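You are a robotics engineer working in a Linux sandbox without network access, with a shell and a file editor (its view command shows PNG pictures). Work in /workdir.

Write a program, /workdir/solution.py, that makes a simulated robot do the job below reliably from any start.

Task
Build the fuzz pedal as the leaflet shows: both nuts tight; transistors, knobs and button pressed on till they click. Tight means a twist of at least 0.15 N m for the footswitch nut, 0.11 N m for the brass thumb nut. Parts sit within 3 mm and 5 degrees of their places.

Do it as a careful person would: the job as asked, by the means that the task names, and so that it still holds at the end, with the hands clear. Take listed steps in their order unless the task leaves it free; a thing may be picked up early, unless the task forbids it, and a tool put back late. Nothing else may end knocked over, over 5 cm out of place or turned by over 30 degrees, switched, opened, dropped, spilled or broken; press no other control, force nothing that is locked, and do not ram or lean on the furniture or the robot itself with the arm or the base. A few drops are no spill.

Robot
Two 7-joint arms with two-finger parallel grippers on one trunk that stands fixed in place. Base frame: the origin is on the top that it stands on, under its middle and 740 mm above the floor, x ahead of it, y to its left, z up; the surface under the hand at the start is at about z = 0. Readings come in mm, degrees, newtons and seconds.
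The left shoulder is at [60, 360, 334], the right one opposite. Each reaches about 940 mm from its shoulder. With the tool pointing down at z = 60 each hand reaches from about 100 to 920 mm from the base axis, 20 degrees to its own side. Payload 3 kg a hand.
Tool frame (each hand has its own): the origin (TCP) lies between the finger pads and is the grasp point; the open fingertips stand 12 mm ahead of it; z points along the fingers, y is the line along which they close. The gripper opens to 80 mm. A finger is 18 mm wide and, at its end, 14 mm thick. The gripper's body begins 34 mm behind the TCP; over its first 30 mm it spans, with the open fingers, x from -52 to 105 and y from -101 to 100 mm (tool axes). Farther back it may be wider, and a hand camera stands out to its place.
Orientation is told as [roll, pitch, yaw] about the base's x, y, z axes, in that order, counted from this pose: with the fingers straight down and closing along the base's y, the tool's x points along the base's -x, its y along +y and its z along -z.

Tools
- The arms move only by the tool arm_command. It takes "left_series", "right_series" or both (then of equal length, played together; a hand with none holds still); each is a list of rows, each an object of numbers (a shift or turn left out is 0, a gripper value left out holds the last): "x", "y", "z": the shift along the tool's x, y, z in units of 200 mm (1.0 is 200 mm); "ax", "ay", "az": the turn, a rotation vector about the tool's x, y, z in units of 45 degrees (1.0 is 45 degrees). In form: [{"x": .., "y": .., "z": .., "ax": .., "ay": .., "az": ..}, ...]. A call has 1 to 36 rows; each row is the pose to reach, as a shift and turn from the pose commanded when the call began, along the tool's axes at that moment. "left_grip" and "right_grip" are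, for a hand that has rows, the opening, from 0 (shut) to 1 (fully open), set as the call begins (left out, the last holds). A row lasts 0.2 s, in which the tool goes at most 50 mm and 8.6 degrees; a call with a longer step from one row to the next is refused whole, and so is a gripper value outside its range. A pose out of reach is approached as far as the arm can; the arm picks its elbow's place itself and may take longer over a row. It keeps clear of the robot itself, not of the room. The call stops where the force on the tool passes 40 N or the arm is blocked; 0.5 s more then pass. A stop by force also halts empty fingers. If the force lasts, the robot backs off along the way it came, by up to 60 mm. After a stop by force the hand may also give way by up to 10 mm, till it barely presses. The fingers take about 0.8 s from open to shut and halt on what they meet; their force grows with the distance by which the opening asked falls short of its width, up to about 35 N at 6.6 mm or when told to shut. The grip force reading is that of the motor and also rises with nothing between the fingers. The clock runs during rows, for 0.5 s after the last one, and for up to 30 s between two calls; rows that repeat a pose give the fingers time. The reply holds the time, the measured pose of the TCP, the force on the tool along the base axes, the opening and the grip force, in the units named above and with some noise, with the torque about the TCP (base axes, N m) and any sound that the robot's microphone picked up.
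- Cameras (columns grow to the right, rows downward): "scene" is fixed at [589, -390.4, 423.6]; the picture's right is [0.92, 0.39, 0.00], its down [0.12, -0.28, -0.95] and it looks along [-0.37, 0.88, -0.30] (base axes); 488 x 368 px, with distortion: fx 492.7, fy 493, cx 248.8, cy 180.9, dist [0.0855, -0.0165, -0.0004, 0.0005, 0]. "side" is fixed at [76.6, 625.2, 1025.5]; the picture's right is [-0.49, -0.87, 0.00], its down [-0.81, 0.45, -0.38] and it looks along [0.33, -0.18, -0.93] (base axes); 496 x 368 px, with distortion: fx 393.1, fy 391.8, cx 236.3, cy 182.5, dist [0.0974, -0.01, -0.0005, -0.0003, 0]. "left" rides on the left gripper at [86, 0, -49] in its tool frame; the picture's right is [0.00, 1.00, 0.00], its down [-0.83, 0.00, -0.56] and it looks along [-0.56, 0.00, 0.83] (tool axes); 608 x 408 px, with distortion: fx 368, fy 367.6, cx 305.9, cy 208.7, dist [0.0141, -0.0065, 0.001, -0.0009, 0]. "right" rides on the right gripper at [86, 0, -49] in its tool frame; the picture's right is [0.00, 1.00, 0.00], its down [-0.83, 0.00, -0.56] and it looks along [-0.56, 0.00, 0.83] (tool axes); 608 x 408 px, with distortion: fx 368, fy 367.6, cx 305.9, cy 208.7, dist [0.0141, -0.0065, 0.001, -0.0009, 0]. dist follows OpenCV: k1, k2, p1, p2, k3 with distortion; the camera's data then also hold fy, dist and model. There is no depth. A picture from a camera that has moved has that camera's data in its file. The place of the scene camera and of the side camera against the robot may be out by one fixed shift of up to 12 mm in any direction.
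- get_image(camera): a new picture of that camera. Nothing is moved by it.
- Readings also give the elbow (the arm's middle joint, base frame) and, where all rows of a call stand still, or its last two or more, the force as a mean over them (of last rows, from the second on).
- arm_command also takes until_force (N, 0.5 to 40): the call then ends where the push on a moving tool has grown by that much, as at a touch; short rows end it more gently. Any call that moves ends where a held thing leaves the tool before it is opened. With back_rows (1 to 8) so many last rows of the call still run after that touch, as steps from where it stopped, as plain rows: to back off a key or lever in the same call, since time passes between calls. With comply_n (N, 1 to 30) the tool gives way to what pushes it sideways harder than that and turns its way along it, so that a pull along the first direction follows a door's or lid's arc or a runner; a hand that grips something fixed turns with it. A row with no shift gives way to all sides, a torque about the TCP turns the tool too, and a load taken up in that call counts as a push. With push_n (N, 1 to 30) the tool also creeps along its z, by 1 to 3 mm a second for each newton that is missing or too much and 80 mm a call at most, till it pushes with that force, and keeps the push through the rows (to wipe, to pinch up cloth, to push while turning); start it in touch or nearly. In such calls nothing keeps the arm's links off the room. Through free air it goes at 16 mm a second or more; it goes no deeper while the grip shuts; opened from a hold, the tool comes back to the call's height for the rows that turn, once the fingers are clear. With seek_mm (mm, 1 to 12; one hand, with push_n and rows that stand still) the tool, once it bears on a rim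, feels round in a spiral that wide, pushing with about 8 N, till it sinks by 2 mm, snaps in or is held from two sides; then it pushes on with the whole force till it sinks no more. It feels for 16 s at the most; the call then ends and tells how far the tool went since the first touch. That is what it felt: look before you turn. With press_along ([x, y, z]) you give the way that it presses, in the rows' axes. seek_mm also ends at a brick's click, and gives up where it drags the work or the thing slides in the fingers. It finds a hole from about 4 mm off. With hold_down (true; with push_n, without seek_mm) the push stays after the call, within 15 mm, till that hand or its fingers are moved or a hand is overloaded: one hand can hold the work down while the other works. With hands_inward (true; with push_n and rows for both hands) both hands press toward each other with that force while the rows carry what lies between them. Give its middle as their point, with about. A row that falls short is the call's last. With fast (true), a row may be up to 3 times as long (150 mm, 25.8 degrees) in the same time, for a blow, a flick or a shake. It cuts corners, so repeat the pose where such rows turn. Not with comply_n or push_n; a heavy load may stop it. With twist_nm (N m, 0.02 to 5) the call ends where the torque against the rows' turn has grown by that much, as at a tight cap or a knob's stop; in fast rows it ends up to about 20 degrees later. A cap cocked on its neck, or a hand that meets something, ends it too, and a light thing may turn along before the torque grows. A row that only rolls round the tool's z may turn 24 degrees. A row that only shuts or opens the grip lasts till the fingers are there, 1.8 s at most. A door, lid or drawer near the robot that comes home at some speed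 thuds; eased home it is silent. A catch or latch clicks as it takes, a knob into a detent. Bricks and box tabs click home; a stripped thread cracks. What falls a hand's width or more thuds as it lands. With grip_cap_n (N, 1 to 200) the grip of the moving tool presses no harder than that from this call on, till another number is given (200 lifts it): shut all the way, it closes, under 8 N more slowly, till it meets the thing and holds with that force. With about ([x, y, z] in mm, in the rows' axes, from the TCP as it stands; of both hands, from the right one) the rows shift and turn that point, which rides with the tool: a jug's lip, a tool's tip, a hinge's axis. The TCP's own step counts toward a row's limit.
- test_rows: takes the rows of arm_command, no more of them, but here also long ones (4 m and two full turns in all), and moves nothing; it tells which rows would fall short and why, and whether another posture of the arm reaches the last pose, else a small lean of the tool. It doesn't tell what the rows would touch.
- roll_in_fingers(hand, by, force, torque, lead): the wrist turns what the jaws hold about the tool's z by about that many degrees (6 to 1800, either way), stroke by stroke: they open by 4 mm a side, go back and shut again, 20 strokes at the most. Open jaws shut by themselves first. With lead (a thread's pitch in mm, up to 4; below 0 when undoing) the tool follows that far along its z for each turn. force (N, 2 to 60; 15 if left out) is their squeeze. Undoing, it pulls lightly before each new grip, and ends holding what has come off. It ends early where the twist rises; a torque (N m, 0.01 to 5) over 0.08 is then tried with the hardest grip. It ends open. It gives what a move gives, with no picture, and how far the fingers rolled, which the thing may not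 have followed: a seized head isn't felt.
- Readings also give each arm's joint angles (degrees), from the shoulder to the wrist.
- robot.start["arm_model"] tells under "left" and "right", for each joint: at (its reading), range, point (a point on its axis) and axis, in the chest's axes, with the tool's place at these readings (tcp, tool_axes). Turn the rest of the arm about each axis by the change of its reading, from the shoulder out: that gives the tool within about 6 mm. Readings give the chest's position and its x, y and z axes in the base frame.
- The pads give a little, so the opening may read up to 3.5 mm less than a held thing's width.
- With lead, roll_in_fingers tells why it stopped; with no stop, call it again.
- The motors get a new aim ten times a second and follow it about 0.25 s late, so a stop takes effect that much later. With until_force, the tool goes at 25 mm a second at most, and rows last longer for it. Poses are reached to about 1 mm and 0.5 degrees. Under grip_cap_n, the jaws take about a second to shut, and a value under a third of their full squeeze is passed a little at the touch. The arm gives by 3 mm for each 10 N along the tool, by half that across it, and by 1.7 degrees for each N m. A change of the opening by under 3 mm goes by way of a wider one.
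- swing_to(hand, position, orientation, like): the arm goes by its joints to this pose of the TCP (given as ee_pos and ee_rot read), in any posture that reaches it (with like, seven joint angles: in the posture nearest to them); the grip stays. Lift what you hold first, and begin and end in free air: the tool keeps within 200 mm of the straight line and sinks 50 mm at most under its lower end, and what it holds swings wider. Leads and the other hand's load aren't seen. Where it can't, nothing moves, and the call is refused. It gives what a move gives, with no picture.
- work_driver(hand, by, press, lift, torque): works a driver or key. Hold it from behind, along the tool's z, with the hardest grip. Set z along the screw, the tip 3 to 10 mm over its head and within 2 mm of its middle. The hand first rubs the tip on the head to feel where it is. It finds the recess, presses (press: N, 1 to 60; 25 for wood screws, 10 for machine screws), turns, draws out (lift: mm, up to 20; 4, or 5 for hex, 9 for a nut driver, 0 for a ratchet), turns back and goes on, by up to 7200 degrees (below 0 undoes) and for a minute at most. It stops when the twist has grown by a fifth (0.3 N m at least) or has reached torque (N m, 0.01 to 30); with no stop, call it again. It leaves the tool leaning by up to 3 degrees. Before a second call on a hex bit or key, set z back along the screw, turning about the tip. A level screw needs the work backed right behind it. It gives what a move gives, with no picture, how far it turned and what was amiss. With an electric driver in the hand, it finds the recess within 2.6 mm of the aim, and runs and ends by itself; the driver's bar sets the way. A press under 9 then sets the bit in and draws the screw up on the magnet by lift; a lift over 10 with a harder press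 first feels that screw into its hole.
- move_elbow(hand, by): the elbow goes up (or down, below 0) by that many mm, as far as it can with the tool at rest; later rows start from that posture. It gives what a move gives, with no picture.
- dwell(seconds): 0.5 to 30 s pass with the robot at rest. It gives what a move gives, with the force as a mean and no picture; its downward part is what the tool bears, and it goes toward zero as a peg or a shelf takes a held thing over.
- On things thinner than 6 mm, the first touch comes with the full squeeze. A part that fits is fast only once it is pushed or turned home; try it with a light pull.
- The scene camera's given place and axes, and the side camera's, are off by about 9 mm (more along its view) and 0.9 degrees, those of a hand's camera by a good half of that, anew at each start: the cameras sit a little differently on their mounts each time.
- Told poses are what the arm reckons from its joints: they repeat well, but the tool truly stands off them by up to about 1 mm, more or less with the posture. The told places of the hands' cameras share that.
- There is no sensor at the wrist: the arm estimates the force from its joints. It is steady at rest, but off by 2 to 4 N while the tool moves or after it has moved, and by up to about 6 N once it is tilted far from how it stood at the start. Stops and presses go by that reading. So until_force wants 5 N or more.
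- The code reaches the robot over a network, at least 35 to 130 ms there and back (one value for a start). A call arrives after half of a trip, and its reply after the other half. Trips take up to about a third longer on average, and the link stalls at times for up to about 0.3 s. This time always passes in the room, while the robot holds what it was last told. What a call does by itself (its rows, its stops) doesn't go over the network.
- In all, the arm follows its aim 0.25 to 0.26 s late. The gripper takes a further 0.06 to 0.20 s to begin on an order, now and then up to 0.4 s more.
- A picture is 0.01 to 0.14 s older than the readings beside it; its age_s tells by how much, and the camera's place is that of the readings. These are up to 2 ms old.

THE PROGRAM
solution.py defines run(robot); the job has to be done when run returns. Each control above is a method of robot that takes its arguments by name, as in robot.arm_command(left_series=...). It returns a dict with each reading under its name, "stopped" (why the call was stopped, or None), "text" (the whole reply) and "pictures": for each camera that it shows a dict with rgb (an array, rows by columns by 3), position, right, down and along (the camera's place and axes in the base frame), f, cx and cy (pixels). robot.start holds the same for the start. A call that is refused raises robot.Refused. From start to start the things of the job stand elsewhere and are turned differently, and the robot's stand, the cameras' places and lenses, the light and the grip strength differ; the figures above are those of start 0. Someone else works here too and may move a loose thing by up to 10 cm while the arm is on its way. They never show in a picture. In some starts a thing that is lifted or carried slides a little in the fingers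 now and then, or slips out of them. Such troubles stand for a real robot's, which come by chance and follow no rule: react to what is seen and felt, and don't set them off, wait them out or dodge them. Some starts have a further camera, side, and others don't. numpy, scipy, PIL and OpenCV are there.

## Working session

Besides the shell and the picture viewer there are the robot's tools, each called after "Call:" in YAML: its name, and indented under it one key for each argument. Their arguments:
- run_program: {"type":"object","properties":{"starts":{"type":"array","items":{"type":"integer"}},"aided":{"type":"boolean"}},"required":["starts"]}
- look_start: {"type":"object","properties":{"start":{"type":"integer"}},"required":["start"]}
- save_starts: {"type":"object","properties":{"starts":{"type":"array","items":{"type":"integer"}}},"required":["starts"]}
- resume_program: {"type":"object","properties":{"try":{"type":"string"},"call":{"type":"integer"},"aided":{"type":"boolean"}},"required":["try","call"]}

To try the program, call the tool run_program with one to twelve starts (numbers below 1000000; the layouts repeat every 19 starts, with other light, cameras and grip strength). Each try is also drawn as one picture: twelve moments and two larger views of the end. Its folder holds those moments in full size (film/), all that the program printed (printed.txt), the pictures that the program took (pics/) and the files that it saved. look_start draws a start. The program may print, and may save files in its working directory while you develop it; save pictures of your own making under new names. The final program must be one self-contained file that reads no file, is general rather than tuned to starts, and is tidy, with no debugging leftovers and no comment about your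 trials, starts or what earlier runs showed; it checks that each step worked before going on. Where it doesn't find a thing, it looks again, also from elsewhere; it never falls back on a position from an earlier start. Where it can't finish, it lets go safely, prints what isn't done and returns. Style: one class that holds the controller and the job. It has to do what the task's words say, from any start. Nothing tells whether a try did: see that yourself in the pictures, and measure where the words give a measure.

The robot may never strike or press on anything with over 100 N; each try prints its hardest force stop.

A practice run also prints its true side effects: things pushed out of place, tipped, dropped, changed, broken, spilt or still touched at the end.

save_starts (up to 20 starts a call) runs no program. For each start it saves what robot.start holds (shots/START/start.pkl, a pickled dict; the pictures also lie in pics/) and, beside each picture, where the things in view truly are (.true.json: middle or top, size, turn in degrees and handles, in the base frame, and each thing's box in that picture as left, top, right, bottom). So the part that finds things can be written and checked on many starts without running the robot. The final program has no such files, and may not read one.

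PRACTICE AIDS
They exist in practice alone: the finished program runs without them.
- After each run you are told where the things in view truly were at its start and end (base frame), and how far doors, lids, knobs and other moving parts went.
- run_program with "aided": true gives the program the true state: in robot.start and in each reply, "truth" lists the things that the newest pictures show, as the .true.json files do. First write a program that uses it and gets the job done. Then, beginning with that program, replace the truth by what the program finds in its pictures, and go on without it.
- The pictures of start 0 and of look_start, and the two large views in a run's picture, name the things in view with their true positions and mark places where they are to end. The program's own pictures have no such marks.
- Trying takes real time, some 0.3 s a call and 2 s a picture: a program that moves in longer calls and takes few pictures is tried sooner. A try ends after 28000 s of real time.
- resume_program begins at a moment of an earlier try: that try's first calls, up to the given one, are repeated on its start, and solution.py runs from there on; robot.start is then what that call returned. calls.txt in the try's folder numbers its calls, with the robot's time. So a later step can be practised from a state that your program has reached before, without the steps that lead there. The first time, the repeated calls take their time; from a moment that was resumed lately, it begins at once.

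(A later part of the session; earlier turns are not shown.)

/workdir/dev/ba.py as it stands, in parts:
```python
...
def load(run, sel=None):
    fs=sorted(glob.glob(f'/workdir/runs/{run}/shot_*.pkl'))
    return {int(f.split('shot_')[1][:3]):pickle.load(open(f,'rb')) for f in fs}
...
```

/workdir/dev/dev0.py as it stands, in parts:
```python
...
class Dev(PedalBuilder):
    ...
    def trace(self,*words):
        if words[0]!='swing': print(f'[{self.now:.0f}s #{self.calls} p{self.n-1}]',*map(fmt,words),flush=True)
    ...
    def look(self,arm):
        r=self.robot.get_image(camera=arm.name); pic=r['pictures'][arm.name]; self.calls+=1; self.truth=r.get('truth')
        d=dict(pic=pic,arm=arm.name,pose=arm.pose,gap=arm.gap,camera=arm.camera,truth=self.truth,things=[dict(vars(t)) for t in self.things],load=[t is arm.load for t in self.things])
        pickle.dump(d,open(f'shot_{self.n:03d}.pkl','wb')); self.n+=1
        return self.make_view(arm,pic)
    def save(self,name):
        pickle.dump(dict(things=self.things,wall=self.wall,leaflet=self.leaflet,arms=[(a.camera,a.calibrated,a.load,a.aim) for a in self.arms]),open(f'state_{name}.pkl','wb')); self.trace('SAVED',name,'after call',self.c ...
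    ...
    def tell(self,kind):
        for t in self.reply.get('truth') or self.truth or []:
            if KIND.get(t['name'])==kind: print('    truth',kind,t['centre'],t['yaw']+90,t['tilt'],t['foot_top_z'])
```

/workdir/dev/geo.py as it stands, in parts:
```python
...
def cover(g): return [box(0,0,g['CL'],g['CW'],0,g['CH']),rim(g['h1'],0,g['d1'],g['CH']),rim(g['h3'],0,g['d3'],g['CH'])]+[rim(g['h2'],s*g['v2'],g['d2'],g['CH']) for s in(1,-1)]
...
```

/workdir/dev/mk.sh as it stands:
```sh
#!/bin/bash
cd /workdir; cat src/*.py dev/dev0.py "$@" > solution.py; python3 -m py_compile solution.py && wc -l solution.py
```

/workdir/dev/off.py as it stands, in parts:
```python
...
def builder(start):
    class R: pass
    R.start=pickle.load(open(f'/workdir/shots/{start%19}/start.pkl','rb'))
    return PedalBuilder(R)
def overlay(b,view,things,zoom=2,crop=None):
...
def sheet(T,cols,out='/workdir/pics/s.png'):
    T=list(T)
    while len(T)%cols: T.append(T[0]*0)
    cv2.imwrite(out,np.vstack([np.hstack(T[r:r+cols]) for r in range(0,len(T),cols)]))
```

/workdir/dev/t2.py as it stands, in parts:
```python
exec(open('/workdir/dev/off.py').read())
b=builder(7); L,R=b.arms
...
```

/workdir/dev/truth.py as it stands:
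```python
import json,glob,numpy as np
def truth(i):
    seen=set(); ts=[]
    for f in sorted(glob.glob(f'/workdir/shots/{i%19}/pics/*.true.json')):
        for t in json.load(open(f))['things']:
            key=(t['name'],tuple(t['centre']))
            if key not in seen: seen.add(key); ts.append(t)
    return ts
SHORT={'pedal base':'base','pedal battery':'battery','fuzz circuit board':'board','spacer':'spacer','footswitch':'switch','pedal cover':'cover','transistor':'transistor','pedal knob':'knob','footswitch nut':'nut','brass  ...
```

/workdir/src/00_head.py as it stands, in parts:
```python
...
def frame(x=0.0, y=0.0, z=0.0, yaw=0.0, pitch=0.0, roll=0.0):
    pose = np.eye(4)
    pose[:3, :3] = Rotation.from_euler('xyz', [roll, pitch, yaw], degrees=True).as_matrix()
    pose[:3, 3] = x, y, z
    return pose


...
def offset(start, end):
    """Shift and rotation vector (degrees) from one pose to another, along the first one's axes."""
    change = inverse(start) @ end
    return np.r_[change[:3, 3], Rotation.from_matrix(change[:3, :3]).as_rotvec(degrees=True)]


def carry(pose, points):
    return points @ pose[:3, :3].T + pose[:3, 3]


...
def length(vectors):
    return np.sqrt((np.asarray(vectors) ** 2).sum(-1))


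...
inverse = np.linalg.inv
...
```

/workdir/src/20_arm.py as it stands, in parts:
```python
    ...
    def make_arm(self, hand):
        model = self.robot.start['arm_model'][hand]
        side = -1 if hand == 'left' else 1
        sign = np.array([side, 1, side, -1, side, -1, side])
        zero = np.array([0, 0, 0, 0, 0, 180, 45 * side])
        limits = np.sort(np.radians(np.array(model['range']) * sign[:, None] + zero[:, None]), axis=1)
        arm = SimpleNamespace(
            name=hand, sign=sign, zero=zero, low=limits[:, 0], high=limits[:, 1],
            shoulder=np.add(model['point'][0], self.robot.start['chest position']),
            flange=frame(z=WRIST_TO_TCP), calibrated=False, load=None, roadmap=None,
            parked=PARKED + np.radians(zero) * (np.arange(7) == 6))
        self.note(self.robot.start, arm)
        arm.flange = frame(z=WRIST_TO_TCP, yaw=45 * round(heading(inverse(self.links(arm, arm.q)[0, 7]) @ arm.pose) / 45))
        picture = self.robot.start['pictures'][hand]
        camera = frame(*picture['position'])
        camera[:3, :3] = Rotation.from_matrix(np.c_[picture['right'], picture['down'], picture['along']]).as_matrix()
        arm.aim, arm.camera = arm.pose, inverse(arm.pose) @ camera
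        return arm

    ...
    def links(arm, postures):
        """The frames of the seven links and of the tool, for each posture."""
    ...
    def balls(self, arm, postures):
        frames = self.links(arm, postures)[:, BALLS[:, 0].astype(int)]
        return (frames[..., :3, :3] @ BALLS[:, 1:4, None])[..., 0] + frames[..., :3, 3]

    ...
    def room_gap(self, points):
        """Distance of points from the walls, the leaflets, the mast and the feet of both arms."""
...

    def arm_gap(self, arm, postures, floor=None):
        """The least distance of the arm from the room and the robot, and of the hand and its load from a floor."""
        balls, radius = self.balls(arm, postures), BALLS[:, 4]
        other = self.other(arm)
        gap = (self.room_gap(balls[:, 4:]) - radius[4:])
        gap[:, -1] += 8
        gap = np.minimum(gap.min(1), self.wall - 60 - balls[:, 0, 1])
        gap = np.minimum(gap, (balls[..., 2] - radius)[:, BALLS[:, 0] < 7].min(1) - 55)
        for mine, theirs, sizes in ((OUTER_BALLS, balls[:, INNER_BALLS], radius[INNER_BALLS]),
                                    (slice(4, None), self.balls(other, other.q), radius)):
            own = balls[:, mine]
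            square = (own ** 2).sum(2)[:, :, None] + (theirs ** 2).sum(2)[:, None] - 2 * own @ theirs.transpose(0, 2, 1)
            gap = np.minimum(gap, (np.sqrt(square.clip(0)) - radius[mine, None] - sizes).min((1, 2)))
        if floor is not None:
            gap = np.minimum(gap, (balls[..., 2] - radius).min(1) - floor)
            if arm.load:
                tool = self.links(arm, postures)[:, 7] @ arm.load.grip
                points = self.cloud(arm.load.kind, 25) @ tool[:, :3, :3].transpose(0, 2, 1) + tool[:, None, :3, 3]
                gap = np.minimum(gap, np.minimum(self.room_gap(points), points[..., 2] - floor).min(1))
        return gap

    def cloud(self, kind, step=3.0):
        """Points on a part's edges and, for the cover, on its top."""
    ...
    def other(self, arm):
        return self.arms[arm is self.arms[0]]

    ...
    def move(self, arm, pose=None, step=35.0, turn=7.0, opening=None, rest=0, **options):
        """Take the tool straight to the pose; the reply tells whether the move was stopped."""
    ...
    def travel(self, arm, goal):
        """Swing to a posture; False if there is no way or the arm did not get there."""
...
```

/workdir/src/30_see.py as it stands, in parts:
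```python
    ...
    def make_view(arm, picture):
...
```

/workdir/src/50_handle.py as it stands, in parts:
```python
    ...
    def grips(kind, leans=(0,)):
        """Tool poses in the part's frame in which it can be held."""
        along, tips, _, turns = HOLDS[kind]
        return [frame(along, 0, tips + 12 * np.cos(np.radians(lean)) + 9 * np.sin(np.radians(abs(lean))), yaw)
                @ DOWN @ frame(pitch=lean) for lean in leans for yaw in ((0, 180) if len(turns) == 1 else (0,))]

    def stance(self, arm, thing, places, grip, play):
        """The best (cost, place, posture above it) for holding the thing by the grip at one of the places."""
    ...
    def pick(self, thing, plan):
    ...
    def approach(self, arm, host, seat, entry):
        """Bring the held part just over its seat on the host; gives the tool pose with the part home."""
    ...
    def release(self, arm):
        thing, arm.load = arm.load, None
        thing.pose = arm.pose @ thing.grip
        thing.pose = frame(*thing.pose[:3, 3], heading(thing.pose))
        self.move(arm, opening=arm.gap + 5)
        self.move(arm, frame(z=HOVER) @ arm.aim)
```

```bash
cd /workdir; sed -e 's/stopped in row.*the force on the tool changed.*/TOUCH/' runs/009_start7/printed.txt | cut -c1-330 | head -150
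```

```text
==== battery right 6.004660788073211 0.09057164192199707
[5s #3 p0] calibration view 0.94 340 [-1.38 -5.32  8.29 -0.41  0.28 -0.43]
[7s #5 p1] calibration view 0.98 231 [-6.19 -4.79  6.23 -0.08  0.36 -0.31]
[10s #7 p2] calibration view 0.97 323 [-7.57  1.9   7.11 -0.09  0.42 -0.31]
[16s #9 p3] calibration view 0.98 216 [ 6.28  2.41  7.3  -0.03 -0.35 -0.39]
[18s #11 p4] calibration view 0.95 340 [ 1.74  8.4   5.9   0.57 -0.17 -0.29]
[23s #14 p5] calibration view 0.91 340 [ 4.96 -5.64  5.98 -0.41 -0.1  -0.34]
[23s #14 p5] calibrated right 0.93 [-2.06 -7.19  4.1   0.43 -0.32  0.45]
[30s #17 p6] locate battery 0.66 127 [ 0.55  0.74 -0.14  0.    0.   -0.73]
[32s #19 p7] refine battery 0.59 233 [ 0.08 -0.02 -0.35 -0.    0.    0.14]
[34s #21 p7] gripped [-0.36 -0.33  0.71  0.1  -0.1   0.01] 26.00 [-2.  -3.2  2.9]
[34s #22 p8] in hand battery 0.39 68 [-0.02 -0.1  -0.   -0.   -0.    0.05] 26.00
[35s #24 p9] in hand battery 0.23 68 [ 0.06  0.04  0.06  0.05  0.03 -0.  ] 26.00
[44s #28 p10] locate base 0.85 747 [ 1.17  0.45  0.27 -0.   -0.   -0.71]
[45s #30 p11] in hand battery 0.19 62 [-0.02  0.26 -0.05  0.   -0.02 -0.11] 26.00
[45s #30 p11] refine base 0.64 1156 [-0.03  0.01  0.14 -0.   -0.   -0.03]
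[46s #31 p11] over [  0.23   0.15 -10.51  -0.     0.1   -0.1 ]
[46s #31 p11] SAVED battery31 after call 31
[47s #32 p11]   > arm_command {'until_force': 7} TOUCH
[47s #32 p11] down [ 0.26  0.06 -8.11 -0.1   0.1   0.  ] [-0.5 -2.8  2.3]
[47s #33 p12] in hand battery 0.24 57 [ 0.04  0.21 -0.13 -0.02 -0.05 -0.1 ] 26.00
[49s #36 p13] refine battery 0.46 127 [-0.59  0.26 -0.01 -0.   -0.   -0.09]
[-0.89  0.36  8.09  0.    0.   -0.09]
    truth battery [425.0, 171.0, 19.0] 14.0 10 [6.0, 31.0]
    truth base [396.0, 163.0, 29.0] 15.0 0 [0.0, 57.0]
==== board right 0.9458286788063215 55.445462703704834
[53s #39 p14] locate board 0.92 635 [ 0.27  0.24  0.13  0.    0.   -0.72]
[55s #42 p15] refine board 0.85 1249 [-0.08 -0.09  0.26  0.    0.   -0.01]
[59s #44 p15] gripped [-0.11 -0.29  0.09  0.   -0.2   0.07] 43.90 [-0.1 -2.1  1.9]
[59s #45 p16] in hand board 0.77 360 [ 0.13 -0.37  0.    0.    0.   -0.36] 43.90
[60s #47 p17] in hand board 0.76 360 [ 0.02  0.03  0.13  0.14 -0.29 -0.  ] 43.90
[63s #50 p18] locate base 0.89 339 [-0.09 -0.7   0.07  0.    0.    0.06]
[65s #53 p19] in hand board 0.77 360 [-0.12 -0.03  0.09  0.05 -0.01 -0.02] 43.90
[65s #53 p19] refine base 0.89 462 [-0.02 -0.03  0.03  0.    0.    0.04]
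[66s #54 p19] over [  0.11  -0.01 -33.79   0.1    0.1   -0.05]
[66s #54 p19] SAVED board54 after call 54
[68s #55 p19]   > arm_command {'until_force': 7} TOUCH
[68s #55 p19] down [-0.52  0.42 -5.09  0.1  -0.   -0.05] [ 0.1 -2.5  2.3]
[68s #56 p20] in hand board 0.74 354 [-0.03  0.01 -0.06  0.13 -0.73  0.1 ] 43.90
[71s #59 p21] refine board 0.47 617 [-0.87 -0.02 -0.12  0.    0.    0.25]
[-0.36  0.36  4.97 -0.    0.    0.29]
    truth board [422.0, 170.0, 47.0] 15.0 5 [25.0, 70.0]
    truth base [396.0, 163.0, 29.0] 15.0 0 [0.0, 57.0]
==== transistor right 2.833028120841266 80.19416427612305
[75s #62 p22] locate transistor 0.90 61 [ 1.06 -0.05 -0.01  0.    0.    0.  ]
[76s #64 p23] refine transistor 0.83 122 [-0.16 -0.15  0.46  0.   -0.   -0.  ]
[79s #66 p23] gripped [-0.34 -0.21 -0.35  0.1   0.    0.2 ] 8.80 [ 0.1 -2.4  0.5]
[79s #67 p24] in hand transistor 0.55 15 [ 0.54 -0.12  0.   -0.    0.   -0.  ] 8.80
[80s #69 p25] in hand transistor 0.73 15 [ 0.16 -0.19  0.24  0.01  0.03  0.  ] 8.80
[83s #72 p26] locate board 0.57 662 [-0.52  0.54 -0.2   0.   -0.   -0.43]
[85s #74 p27] in hand transistor 0.63 14 [ 0.02 -0.12  0.07  0.01  0.03  0.  ] 8.80
[85s #74 p27] refine board 0.47 892 [ 0.03 -0.07 -0.63  0.   -0.    0.14]
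[86s #75 p27] over [ 0.17  0.42 -8.36 -0.1   0.    0.27]
[86s #75 p27] SAVED transistor75 after call 75
[87s #76 p27]   > arm_command {'until_force': 7} TOUCH
[87s #76 p27] down [-0.23  0.34 -1.06  0.    0.    0.27] [ 0.1 -3.6  1.6]
[87s #77 p28] in hand transistor 0.40 7 [ 0.08  0.03  0.14 -0.01  0.03 -0.  ] 8.80
[89s #78 p28]   > arm_command {'push_n': 20} None | right joints allow a turn about the tool's z of: [90.0, -300.0] / heard: snap
[89s #78 p28] pushed [-0.23  0.55  4.14 -0.2  -0.1   0.27] [ -4.2 -10.   19.4]
[89s #79 p29] in hand transistor 0.38 7 [ 0.11  0.03  0.2  -0.01  0.04 -0.  ] 8.80
[92s #82 p30] refine transistor 0.58 33 [ 0.56 -0.63  0.25  0.    0.    0.  ]
[  0.79  -0.23  -3.9   -0.     0.   -15.27]
    truth transistor [401.0, 179.0, 37.0] -30.0 5 [29.0, 45.0]
    truth transistor [330.0, 28.0, 8.0] -49.0 0 [0.0, 15.0]
    truth base [396.0, 163.0, 29.0] 15.0 0 [0.0, 57.0]
==== transistor right 2.486457376399342 107.28991985321045
[96s #85 p31] locate transistor 0.93 61 [-0.03 -0.01  0.01  0.    0.    0.  ]
[98s #87 p32] refine transistor 0.61 122 [-0.03 -0.    0.06  0.    0.    0.  ]
[100s #89 p32] gripped [ 0.3   0.01 -0.53  0.3   0.    0.  ] 8.80 [-0.4 -2.   2. ]
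[100s #90 p33] in hand transistor 0.41 15 [ 0.29  0.56  0.   -0.    0.   -0.  ] 8.80
[101s #92 p34] in hand transistor 0.29 14 [ 0.2  -0.1   0.29  0.01  0.03  0.  ] 8.80
[105s #95 p35] locate board 0.54 593 [-0.39  0.12 -0.24  0.   -0.   -0.22]
[106s #97 p36] in hand transistor 0.42 15 [ 0.12  0.    0.18  0.01  0.02 -0.  ] 8.80
[106s #97 p36] refine board 0.50 999 [ 0.08 -0.03 -0.33  0.   -0.    0.04]
[107s #98 p36] over [ 0.01 -0.01 -8.14  0.1   0.    0.09]
[107s #98 p36] SAVED transistor98 after call 98
[109s #99 p36]   > arm_command {'until_force': 7} TOUCH
[109s #99 p36] down [-0.01  0.39 -0.94  0.1   0.    0.09] [-0.9 -1.6  1.5]
[109s #100 p37] in hand transistor 0.28 7 [ 0.07 -0.02  0.12  0.01  0.03  0.  ] 8.80
[111s #101 p37]   > arm_command {'push_n': 20} None | right joints allow a turn about the tool's z of: [60.0, -330.0]
[111s #101 p37] pushed [-1.96  1.24  5.75 -0.3  -0.2   0.19] [ 0.4 -9.5 19.6]
[111s #102 p38] in hand transistor 0.09 7 [ 0.    0.    0.01 -0.    0.    0.  ] 8.80
[114s #105 p39] refine transistor 0.87 31 [ 0.03 -0.74  0.03  0.   -0.   -0.  ]
[  1.86  -1.06  -5.73  -0.     0.   -45.19]
    truth transistor [402.0, 179.0, 36.0] -30.0 0 [28.0, 43.0]
    truth transistor [408.0, 154.0, 36.0] 225.0 0 [28.0, 43.0]
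    truth base [396.0, 163.0, 29.0] 15.0 0 [0.0, 57.0]
==== spacer right 3.0219731583899305 134.13238859176636
[118s #108 p40] locate spacer 0.92 93 [ 0.11  0.4  -0.01  0.   -0.    0.  ]
[119s #110 p41] refine spacer 0.59 188 [-0.1  -0.01  0.23  0.   -0.    0.  ]
[122s #112 p41] gripped [ 0.67  0.29  0.02 -0.   -0.1  -0.1 ] 12.20 [ 0.2 -2.9  1.3]
[122s #113 p42] in hand spacer 1.00 12 [ 1.16  0.17  0.   -0.    0.   -0.  ] 12.20
[123s #115 p43] in hand spacer 1.00 12 [ 0.02 -0.02  0.02  0.   -0.01  0.  ] 12.20
[126s #118 p44] locate base 0.85 387 [-0.23 -0.55 -0.17 -0.    0.   -0.1 ]
[127s #120 p45] in hand spacer 0.92 12 [-0.   -0.08  0.    0.01  0.    0.  ] 12.20
[127s #120 p45] refine base 0.84 754 [ 0.31  0.05 -0.43  0.    0.    0.06]
[128s #121 p45] over [  0.2    0.24 -20.07  -0.    -0.1   -0.07]
[128s #121 p45] SAVED spacer121 after call 121
[130s #122 p45]   > arm_command {'until_force': 7} TOUCH
[130s #122 p45] down [-0.34  0.09 -0.17 -0.   -0.1  -0.07] [ 0.  -2.6  3.3]
[130s #123 p46] in hand spacer 0.00 0 [-0.  0.  0.  0.  0. -0.] 12.20
[132s #126 p47] refine spacer 0.91 70 [-0.51  0.18  0.1   0.   -0.   -0.  ]
[-0.14  0.27  0.28 -0.   -0.    0.07]
    truth spacer [382.0, 160.0, 37.0] 0.0 0 [28.0, 45.0]
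    truth spacer [150.0, -6.0, 9.0] 220.0 0 [0.0, 17.0]
    truth base [396.0, 163.0, 29.0] 15.0 0 [0.0, 57.0]
==== spacer right 4.86459466425429 155.97089076042175
[137s #129 p48] locate spacer 0.98 94 [ 0.17  0.31  0.01 -0.   -0.    0.  ]
[138s #131 p49] refine spacer 0.97 188 [-0.25 -0.05  0.37 -0.   -0.    0.  ]
[141s #133 p49] gripped [-0.04  0.16 -0.52  0.   -0.2   0.1 ] 12.20 [-0.5 -3.1  1.6]
[141s #134 p50] in hand spacer 1.00 12 [ 0.46  0.08  0.   -0.    0.   -0.  ] 12.20
[142s #136 p51] in hand spacer 1.00 12 [ 0.02 -0.    0.04  0.02  0.01  0.  ] 12.20
[146s #139 p52] locate base 0.81 91 [ 0.18  1.08  0.02 -0.    0.   -0.12]
[149s #142 p53] in hand spacer 1.00 12 [-0.02 -0.01 -0.05 -0.02 -0.03 -0.  ] 12.20
[149s #142 p53] refine base 0.80 168 [ 0.12  0.11 -0.15 -0.    0.    0.03]
[150s #143 p53] over [  0.48  -0.02 -33.36  -0.     0.2   -0.26]
[150s #143 p53] SAVED spacer143 after call 143
[152s #144 p53]   > arm_command {'until_force': 7} TOUCH
[152s #144 p53] down [-0.52  0.73 -0.55 -0.    0.2  -0.26] [-0.8 -2.4  1.5]
[152s #145 p54] in hand spacer 0.00 0 [-0.  0.  0. -0. -0.  0.] 12.20
[155s #148 p55] refine spacer 0.90 54 [-0.59 -0.12 -0.12  0.   -0.   -0.  ]
[-0.13  0.61  0.44 -0.   -0.    0.26]
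    truth spacer [382.0, 160.0, 37.0] 0.0 0 [28.0, 45.0]
    truth spacer [464.0, 182.0, 37.0] 74.0 0 [28.0, 45.0]
    truth base [396.0, 163.0, 29.0] 15.0 0 [0.0, 57.0]
==== footswitch right 2.210120376871143 178.76279711723328
[158s #151 p56] locate footswitch 0.68 202 [ 1.56  0.5   0.04 -0.    0.   -1.4 ]
[160s #154 p57] refine footswitch 0.66 406 [-0.32 -0.2   0.12 -0.    0.    0.51]
[163s #156 p57] gripped [ 0.27  0.28 -0.45 -0.   -0.1  -0.18] 19.50 [-0.9 -3.   2.4]
[163s #157 p58] in hand footswitch 0.67 26 [ 0.34  0.03  0.   -0.    0.    0.12] 19.50
[164s #159 p59] in hand footswitch 1.00 26 [ 0.22  0.2   0.1   0.07  0.02 -0.1 ] 19.50
[166s #162 p60] locate base 0.94 356 [-0.04 -1.13  0.09  0.    0.    0.03]
[168s #164 p61] in hand footswitch 0.88 26 [ 0.01  0.09  0.15  0.13  0.02 -0.08] 19.50
[168s #164 p61] refine base 0.75 574 [-0.22 -0.11  0.74  0.    0.   -0.09]
[169s #165 p61] over [  0.03   0.01 -10.25   0.1   -0.2    0.05]
[169s #165 p61] SAVED footswitch165 after call 165
[170s #166 p61]   > arm_command {'until_force': 7} TOUCH
[170s #166 p61] down [-0.2  -0.26  0.65  0.   -0.2   0.05] [ 0.6 -2.9  2.7]
[170s #167 p62] in hand footswitch 0.00 0 [-0. -0.  0. -0. -0. -0.] 19.50
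[173s #170 p63] refine footswitch 0.76 177 [-0.2  -0.04 -0.01 -0.   -0.   -0.05]
[ 0.08 -0.3  -0.65 -0.   -0.   -0.1 ]
    truth footswitch [336.0, 147.0, 43.0] 194.0 0 [18.0, 68.0]
    truth base [396.0, 163.0, 29.0] 15.0 0 [0.0, 57.0]
==== cover right 1.6090935170913472 197.71171402931213
[178s #173 p64] locate cover 0.92 182 [ 0.2   0.53 -0.09 -0.   -0.    0.03]
[181s #176 p65] refine cover 0.81 297 [-0.5  -0.13  0.41  0.    0.    0.07]
[184s #178 p65] gripped [-0.49  0.22 -0.79 -0.2   0.2   0.22] 55.90 [ 0.5 -2.4  1.6]
[184s #179 p66] in hand cover 0.50 46 [ 0.08 -0.3  -0.   -0.   -0.   -0.37] 55.90
[186s #181 p67] in hand cover 0.85 50 [ 0.22  0.35 -0.44  0.05  0.11  0.17] 55.90
[192s #185 p68] locate base 0.00 0 [-11.42  -1.81  -0.     0.    -0.    -6.  ]
```

```bash
cd /workdir; cat >> dev/off.py <<'EOF'
def shot(b,run,i):
    d=pickle.load(open(glob.glob(f'/workdir/runs/{run}*/shot_{i:03d}.pkl')[0],'rb'))
    arm=b.arms[d['arm']=='right']; arm.pose=d['pose']; arm.gap=d['gap']; arm.camera=d['camera']
    b.things=[SimpleNamespace(**t) for t in d['things']]; arm.load=None
    for t,l in zip(b.things,d['load']):
        if l: arm.load=t; t.pose=arm.pose@t.grip
    v=b.make_view(arm,d['pic']); v.raw=d['pic']['rgb']; v.truth=d['truth']; return v
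EOF
cat > dev/show.py <<'EOF'
exec(open('/workdir/dev/off.py').read())
# show.py run cols zoom overlay ids...
run=sys.argv[1]; b=builder(int(glob.glob(f'/workdir/runs/{run}*')[0].split('start')[1])); T=[]
ids=[]
for a in sys.argv[5:]: ids+=list(range(int(a.split('-')[0]),int(a.split('-')[-1])+1))
for i in ids:
    v=shot(b,run,i); im=overlay(b,v,b.things if sys.argv[4]=='1' else [],float(sys.argv[3])); cv2.putText(im,str(i),(3,14),0,0.5,(0,255,255)); T.append(im)
sheet(T,int(sys.argv[2]))
EOF
python3 dev/show.py 009 3 1 1 6-13 16 24 27 28 42 45 58 66 68 69
```

```text
(no output)
```

View /workdir/pics/s.png

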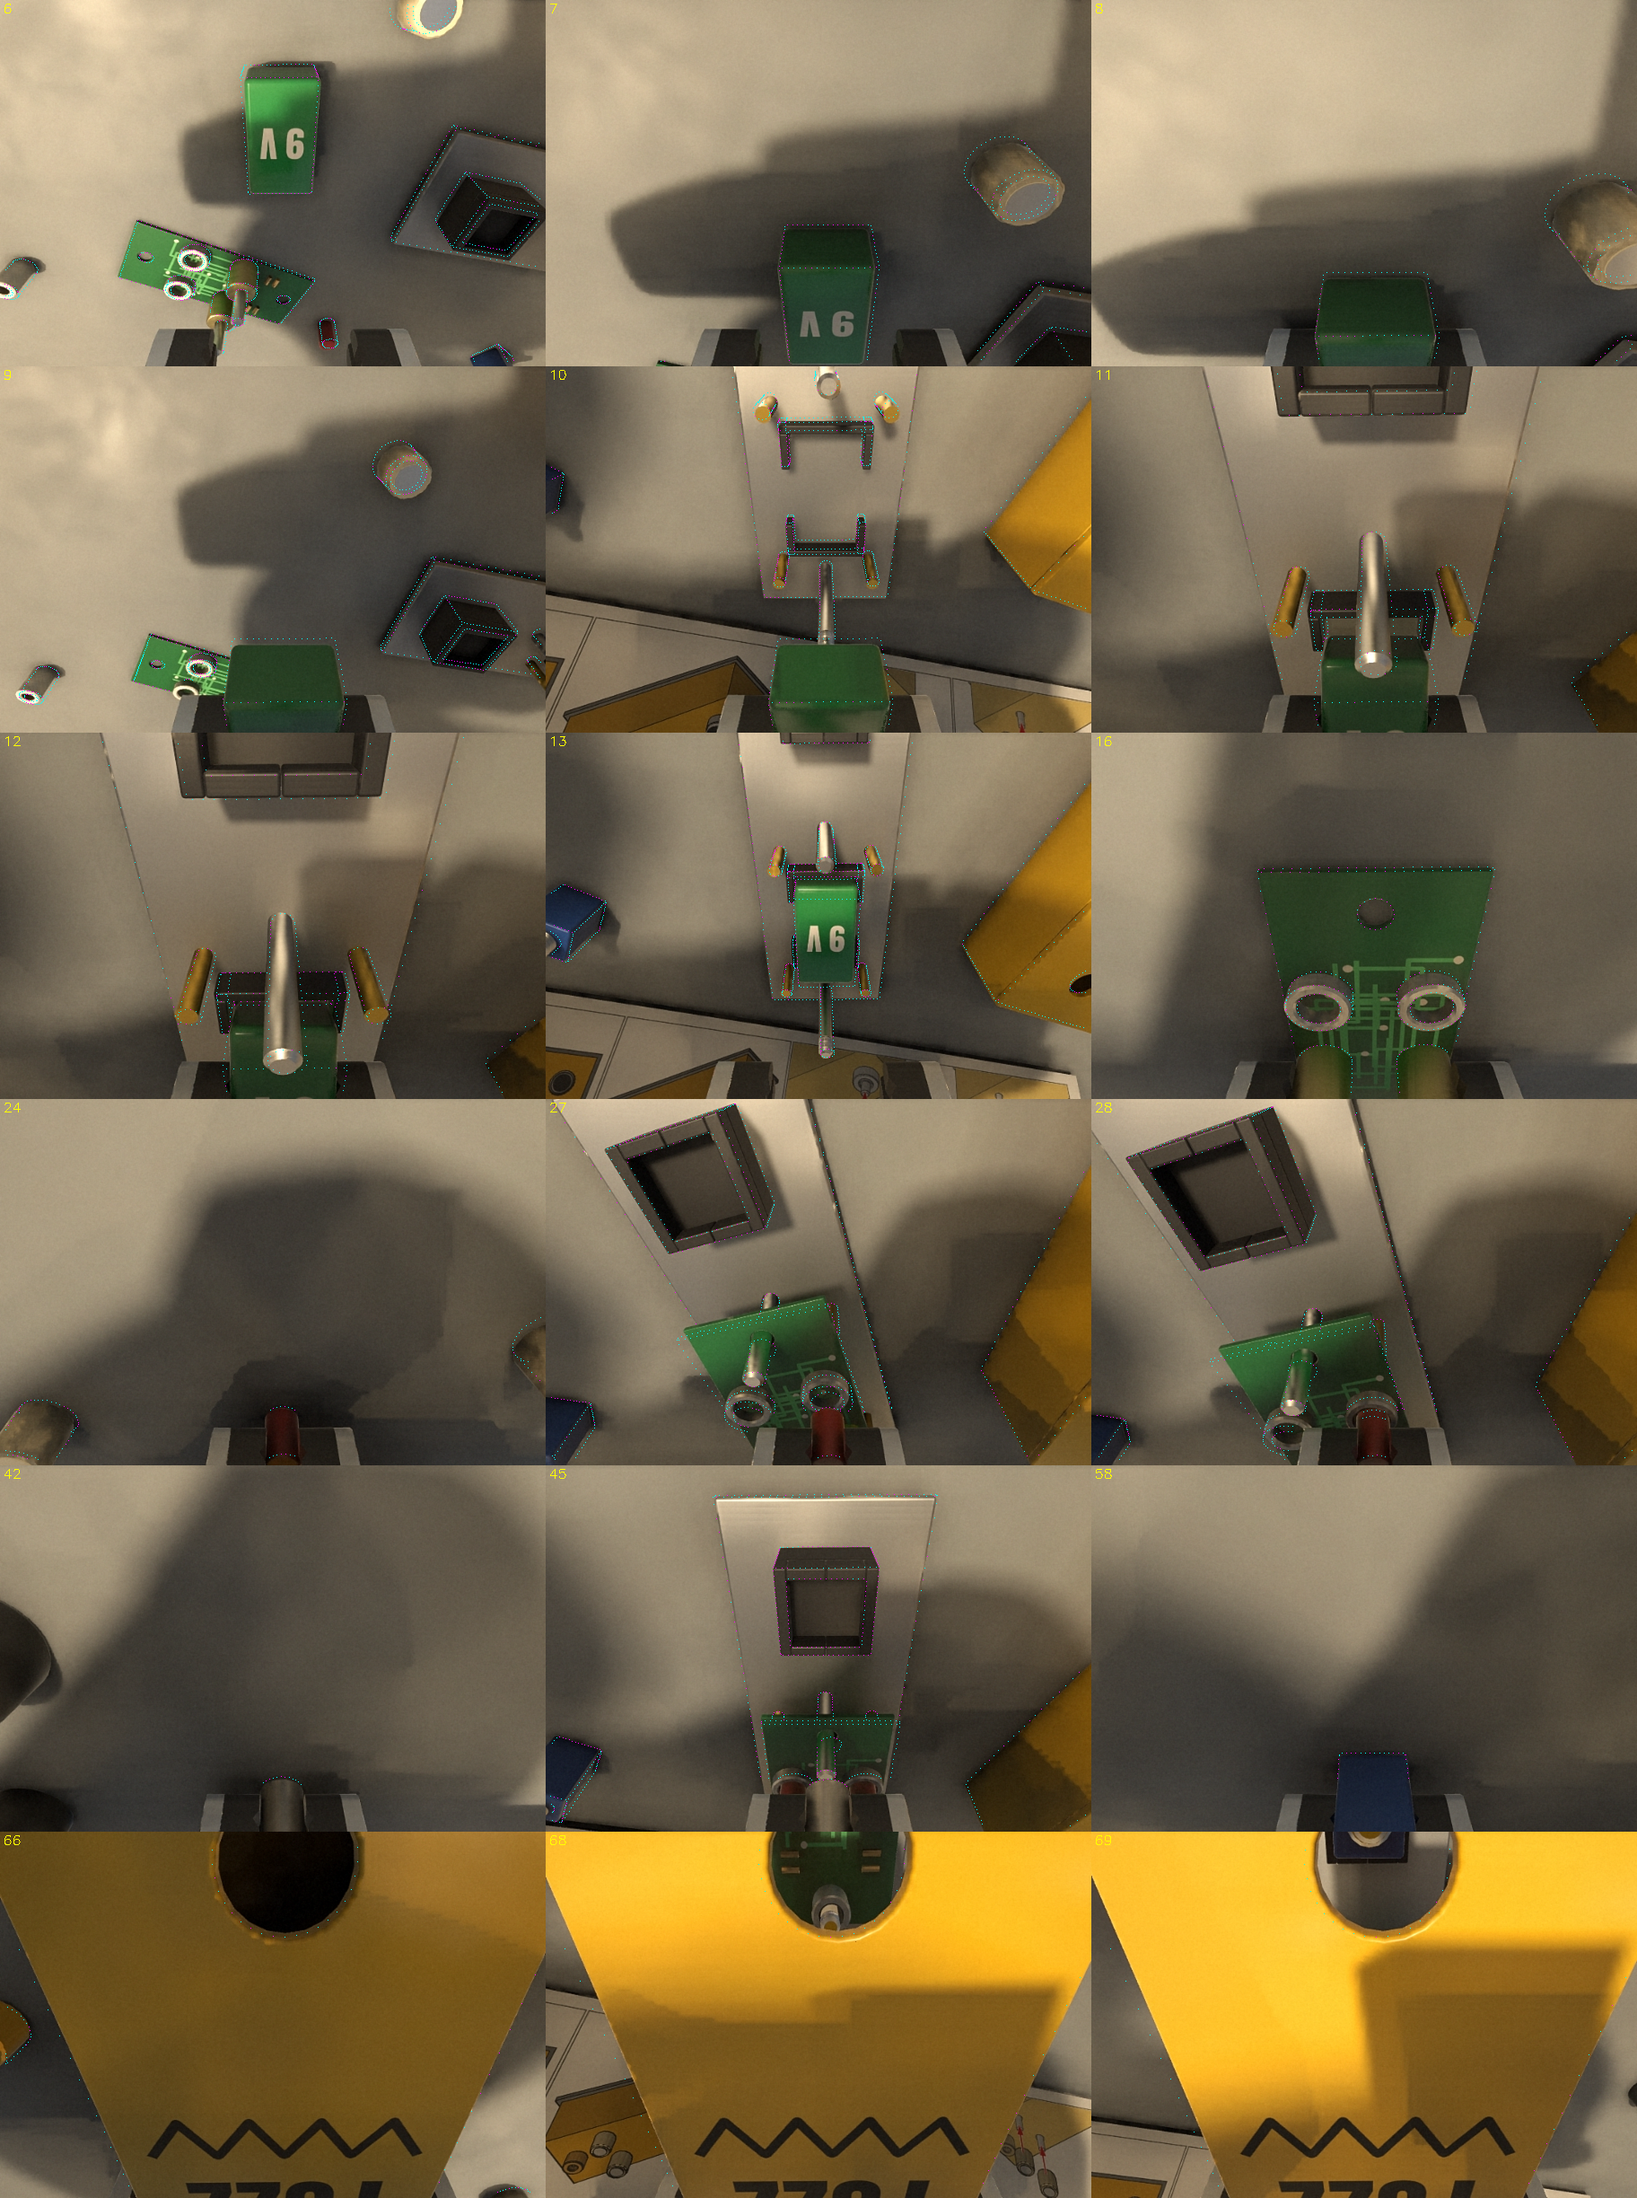

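```bash
cd /workdir; cat >> dev/dev0.py <<'EOF'
    def from_shot(self,f):
        d=pickle.load(open(f,'rb')); self.things=[SimpleNamespace(**t) for t in d['things']]
        arm=self.arms[d['arm']=='right']; arm.camera=d['camera']; arm.calibrated=True
        for t,l in zip(self.things,d['load']):
            if l: arm.load=t
EOF
python3 - <<'EOF'
s=open('/workdir/src/20_arm.py').read()
s=s.replace("inverse(arm.pose) @ camera\n","inverse(arm.pose) @ camera\n")
open('/workdir/src/20_arm.py','w').write(s)
EOF
cat > dev/e7.py <<'EOF'
def run(robot):
    robot.start=dict(robot.start); s0=pickle.load(open('/workdir/shots/7/start.pkl','rb'))
    print([k for k in robot.start], list(robot.start['pictures']))
    for k in ('arm_model','pictures'): robot.start[k]=s0[k]
    b=Dev(robot); L,R=b.arms; t0=time.time()
    b.leaflet=frame(516,176,0,1); b.from_shot('/workdir/runs/009_start7/shot_071.pkl')
    get=lambda k:[t for t in b.things if t.kind==k]
    base,=get('base'); board,=get('board'); sw,=get('footswitch'); cover,=get('cover')
    for t,seat in ((get('battery')[0],frame(30,0,6)),(board,frame(27.5,0,26))): t.pose=base.pose@seat
    thing,=get('footswitch nut'); seat=frame(-62,0,43)
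    plan=b.plan(thing,[cover.pose@seat],arms=[R]); arm=R
    b.pick(thing,plan)
    home=b.approach(arm,cover,seat,20); b.save('nut')
    b.move(arm,frame(z=-26)@arm.aim,step=5,until_force=6)
    b.trace('down',offset(home,arm.pose),arm.force,arm.twist); b.look(arm); b.tell(thing.kind); b.save('nutdown')
    for k in range(6):
        r=b.move(arm,arm.aim@frame(yaw=-120),turn=24,opening=32) if k else None
        if k: b.move(arm,opening=0)
        for j in range(2):
            r=b.move(arm,arm.aim@frame(yaw=60),turn=12,push_n=6,twist_nm=0.3)
            b.trace('turn',offset(home,arm.pose),arm.force,r['right_wrist_torque'],np.degrees(arm.q[6]))
        b.look(arm); b.tell(thing.kind); b.tell('base')
        b.move(arm,opening=32)
EOF
dev/mk.sh dev/e7.py; tail -3 runs/009_start7/calls.txt | cut -c1-200
```

```text
898 solution.py
193 201.7 s arm_command
194 202.9 s arm_command
195 202.9 s get_image
```

Call:
resume_program:
  try: "runs/009_start7"
  call: 194
  aided: true

```text
start 7: the program crashed; ended at 203 s after 0 calls; force stops 0; side effects: none; picture: runs/010_start7/film.png
truly, at the start (base frame, mm): pedal base middle [396.0, 163.0, 29.0], turned -75.0 degrees; pedal battery middle [237.0, 137.0, 9.0], turned -152.0 degrees; fuzz circuit board middle [250.0, 36.0, 18.0], turned -88.0 degrees; spacer middle [337.0, -62.0, 9.0], turned -91.0 degrees; spacer middle [150.0, -6.0, 9.0], turned 130.0 degrees; footswitch middle [455.0, 50.0, 25.0], turned 74.0 degrees; pedal cover middle [347.0, 288.0, 22.0], turned 84.0 degrees; transistor middle [229.0, 264.0, 8.0], turned -97.0 degrees; pedal knob middle [258.0, 198.0, 8.0], turned 38.0 degrees; transistor middle [330.0, 28.0, 8.0], turned -139.0 degrees; pedal knob middle [175.0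, 314.0, 8.0], turned -80.0 degrees; footswitch nut middle [89.0, 228.0, 5.0], turned 80.0 degrees; brass thumb nut middle [372.0, 363.0, 6.0], turned -13.0 degrees; footswitch button middle [436.0, 357.0, 6.0], turned 138.0 degrees; pedal leaflet middle [613.0, 176.0, 133.0], turned -89.0 degrees; switch tip middle [436.0, -135.0, 9.0], turned -90.0 degrees
truly, at the end (base frame, mm): pedal base middle [396.0, 163.0, 29.0], turned -75.0 degrees; pedal battery middle [425.0, 171.0, 15.0], turned -75.0 degrees; fuzz circuit board middle [422.0, 171.0, 44.0], turned -75.0 degrees; spacer middle [382.0, 160.0, 37.0], turned -90.0 degrees; spacer middle [464.0, 182.0, 37.0], turned -16.0 degrees; footswitch middle [336.0, 147.0, 43.0], turned 104.0 degrees; pedal cover middle [397.0, 163.0, 28.0], turned -75.0 degrees; transistor middle [402.0, 179.0, 36.0], turned -120.0 degrees; pedal knob middle [258.0, 198.0, 8.0], turned 38.0 degrees; transistor middle [408.0, 153.0, 36.0], turned 135.0 degrees; pedal knob middle [175.0, 314.0, 8.0], turned -80.0 degrees; footswitch nut middle [89.0, 228.0, 5.0], turned 80.0 degrees; brass thumb nut middle [372.0, 363.0, 6.0], turned -13.0 degrees; footswitch button middle [436.0, 357.0, 6.0], turned 138.0 degrees; pedal leaflet middle [643.0, 180.0, 133.0], turned -90.0 degrees; control knob middle [366.0, -135.0, 8.0], turned -90.0 degrees
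['stopped', 'text', 't', 'left_ee_pos', 'left_ee_rot', 'left_force', 'left_wrist_torque', 'left_finger_gap', 'left_grip_force', 'left_joint angles', 'left_elbow', 'right_ee_pos', 'right_ee_rot', 'right_force', 'right_wrist_torque', 'right_finger_gap', 'right_grip_force', 'right_joint angles', 'right_elbow', "right joints allow a turn about the tool's z of", 'chest position', 'chest axes', 'truth', 'pictures', 'arm_model'] []
Traceback (most recent call last):
  File "solution.py", line 887, in run
    b.pick(thing,plan)
    ~~~~~~^^^^^^^^^^^^
  File "solution.py", line 791, in pick
    arm, grip = plan.arm, plan.grip
                ^^^^^^^^
AttributeError: 'NoneType' object has no attribute 'arm'
```

```bash
cd /workdir; cat > dev/t2.py <<'EOF'
exec(open('/workdir/dev/off.py').read())
b=builder(7); L,R=b.arms
b.leaflet=frame(516,176,0,1)
last=None
for i in range(72):
    v=shot(b,'009',i)
    for t in v.truth:
        if 'leaflet' in t['name'] and 'pedal' in t['name'] and t['centre']!=last: last=t['centre']; print(i,t, v.tool[:3,3])
get=lambda k:[t for t in b.things if t.kind==k]
t,=get('footswitch nut'); c,=get('cover')
g=b.grips(t.kind)[0]
for a in b.arms: print(b.stance(a,t,[t.pose],g,12), b.stance(a,t,[c.pose@frame(-62,0,43)],g,5))
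EOF
python3 dev/t2.py
```

```text
0 {'name': 'pedal leaflet', 'centre': [613.0, 176.0, 133.0], 'size': [420.0, 193.0, 265.0], 'yaw': -89.0, 'tilt': 0, 'foot_top_z': [0.0, 265.0]} [343.  281.8 146.7]
68 {'name': 'pedal leaflet', 'centre': [643.0, 180.0, 133.0], 'size': [420.0, 193.0, 265.0], 'yaw': -90.0, 'tilt': 0, 'foot_top_z': [0.0, 265.0]} [520.7 194.1 112.1]
None (np.float64(3.5602348931049694), array([[ -0.01,   1.  ,   0.  , 337.3 ],
       [ -1.  ,  -0.01,   0.  , 147.37],
       [  0.  ,   0.  ,   1.  ,  49.51],
       [  0.  ,   0.  ,   0.  ,   1.  ]]), array([ 1.51,  0.32, -2.01, -2.85,  0.62,  2.63, -0.28]))
None (np.float64(1.9168886327358954), array([[  0.87,  -0.49,   0.  , 337.3 ],
       [  0.49,   0.87,   0.  , 147.37],
       [  0.  ,   0.  ,   1.  ,  49.51],
       [  0.  ,   0.  ,   0.  ,   1.  ]]), array([ 1.02,  0.37,  0.05, -2.12, -0.03,  2.49,  1.37]))
```

```bash
cd /workdir; python3 - <<'EOF'
s=open('/workdir/src/20_arm.py').read()
old=s[s.index("        if floor is not None:\n"):s.index("        return gap\n\n    def cloud")]
new='''        gap = np.minimum(gap, (balls[..., 2] - radius).min(1) - floor)
        if arm.load:
            tool = self.links(arm, postures)[:, 7] @ arm.load.grip
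            points = self.cloud(arm.load.kind, 25) @ tool[:, :3, :3].transpose(0, 2, 1) + tool[:, None, :3, 3]
            gap = np.minimum(gap, np.minimum(self.room_gap(points) + 8, points[..., 2] - floor).min(1))
'''
s=s.replace(old,new).replace("def arm_gap(self, arm, postures, floor=None):","def arm_gap(self, arm, postures, floor=-100.0):")
open('/workdir/src/20_arm.py','w').write(s)
EOF
cat >> src/50_handle.py <<'EOF'

    def free_places(self, thing, near):
        """Places on the table with room for the thing and the fingers, the roomiest near a point first."""
        spots = np.array([(x, y, 20) for x in range(170, 460, 20) for y in range(-200, int(self.wall) - 120, 20)], float)
        points = np.vstack([carry(other.pose, self.cloud(other.kind, 8)) for other in self.things if other is not thing])
        room = np.minimum(length(spots[:, None, :2] - points[:, :2]).min(1), self.room_gap(spots) - 60)
        room -= length(self.cloud(thing.kind)[:, :2]).max()
        merit = np.minimum(room, 45) - 0.08 * length(spots[:, :2] - near[:2])
        places = []
        for spot in spots[np.argsort(-merit)][np.sort(-merit) < np.inf]:
            if all(length(spot - place[:3, 3]) > 70 for place in places) and len(places) < 6:
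                places.append(frame(*spot[:2]))
        return places

    def set_down(self, arm, posture, place):
        self.travel(arm, posture)
        home = place @ inverse(arm.load.grip)
        self.move(arm, frame(z=8) @ home)
        self.move(arm, frame(z=-3) @ home, step=5, until_force=6)
        self.release(arm)
EOF
cat > dev/e7.py <<'EOF'
def run(robot):
    robot.start=dict(robot.start); s0=pickle.load(open('/workdir/shots/7/start.pkl','rb'))
    robot.start['pictures']=s0['pictures']
    b=Dev(robot); L,R=b.arms; t0=time.time(); arm=R
    b.leaflet=frame(546,180,0,0); b.from_shot('/workdir/runs/009_start7/shot_071.pkl')
    get=lambda k:[t for t in b.things if t.kind==k]
    base,=get('base'); board,=get('board'); sw,=get('footswitch'); cover,=get('cover')
    for t,seat in ((get('battery')[0],frame(30,0,6)),(board,frame(27.5,0,26))): t.pose=base.pose@seat
    thing,=get('footswitch nut'); seat=frame(-62,0,43)
    plan=b.plan(thing,b.free_places(thing,np.array([300,0])),(-30,-15,15,30),arms=[R]); print(plan)
    b.pick(thing,plan); b.set_down(arm,plan.put[2],plan.put[1])
    plan=b.plan(thing,[cover.pose@seat],arms=[R])
    b.pick(thing,plan)
    home=b.approach(arm,cover,seat,20); b.save('nut')
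    b.move(arm,frame(z=-26)@arm.aim,step=5,until_force=6)
    b.trace('down',offset(home,arm.pose),arm.force,arm.twist); b.look(arm); b.tell(thing.kind); b.save('nutdown')
    for k in range(5):
        r=b.move(arm,arm.aim@frame(yaw=-120),turn=23,opening=32) if k else None
        if k: b.move(arm,opening=0)
        for j in range(2):
            r=b.move(arm,arm.aim@frame(yaw=60),turn=12,push_n=6,twist_nm=0.3)
            b.trace('turn',offset(home,arm.pose),arm.force,r['right_wrist_torque'],np.degrees(arm.q[6]))
        b.look(arm); b.tell(thing.kind); b.tell('base')
        b.move(arm,opening=32)
EOF
dev/mk.sh dev/e7.py; cat >> dev/t2.py <<'EOF'
print(b.plan(t,b.free_places(t,np.array([300,0])),(-30,-15,15,30),arms=[R]))
EOF
python3 dev/t2.py | tail -12
```

```text
918 solution.py
       [  1.  ,  -0.01,  -0.  ,  -1.4 ],
       [ -0.  ,  -0.56,   0.83, -43.36],
       [  0.  ,   0.  ,   0.  ,   1.  ]])), grip=array([[-0.97,  0.  ,  0.26,  0.  ],
       [ 0.  ,  1.  ,  0.  ,  0.  ],
       [-0.26,  0.  , -0.97, 16.42],
       [ 0.  ,  0.  ,  0.  ,  1.  ]]), take=(np.float64(1.057837680037202), array([[ -0.57,  -0.82,   0.  ,  89.  ],
       [  0.82,  -0.57,   0.  , 228.  ],
       [  0.  ,   0.  ,   1.  ,   0.  ],
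       [  0.  ,   0.  ,   0.  ,   1.  ]]), array([ 1.09,  0.51,  0.4 , -2.21, -0.04,  2.87,  0.06])), put=(np.float64(0.4646578953729317), array([[  0.26,  -0.97,   0.  , 370.  ],
       [  0.97,   0.26,   0.  ,  40.  ],
       [  0.  ,   0.  ,   1.  ,   0.  ],
       [  0.  ,   0.  ,   0.  ,   1.  ]]), array([ 0.45,  0.34,  0.4 , -2.52, -0.11,  3.07,  0.4 ])))
```

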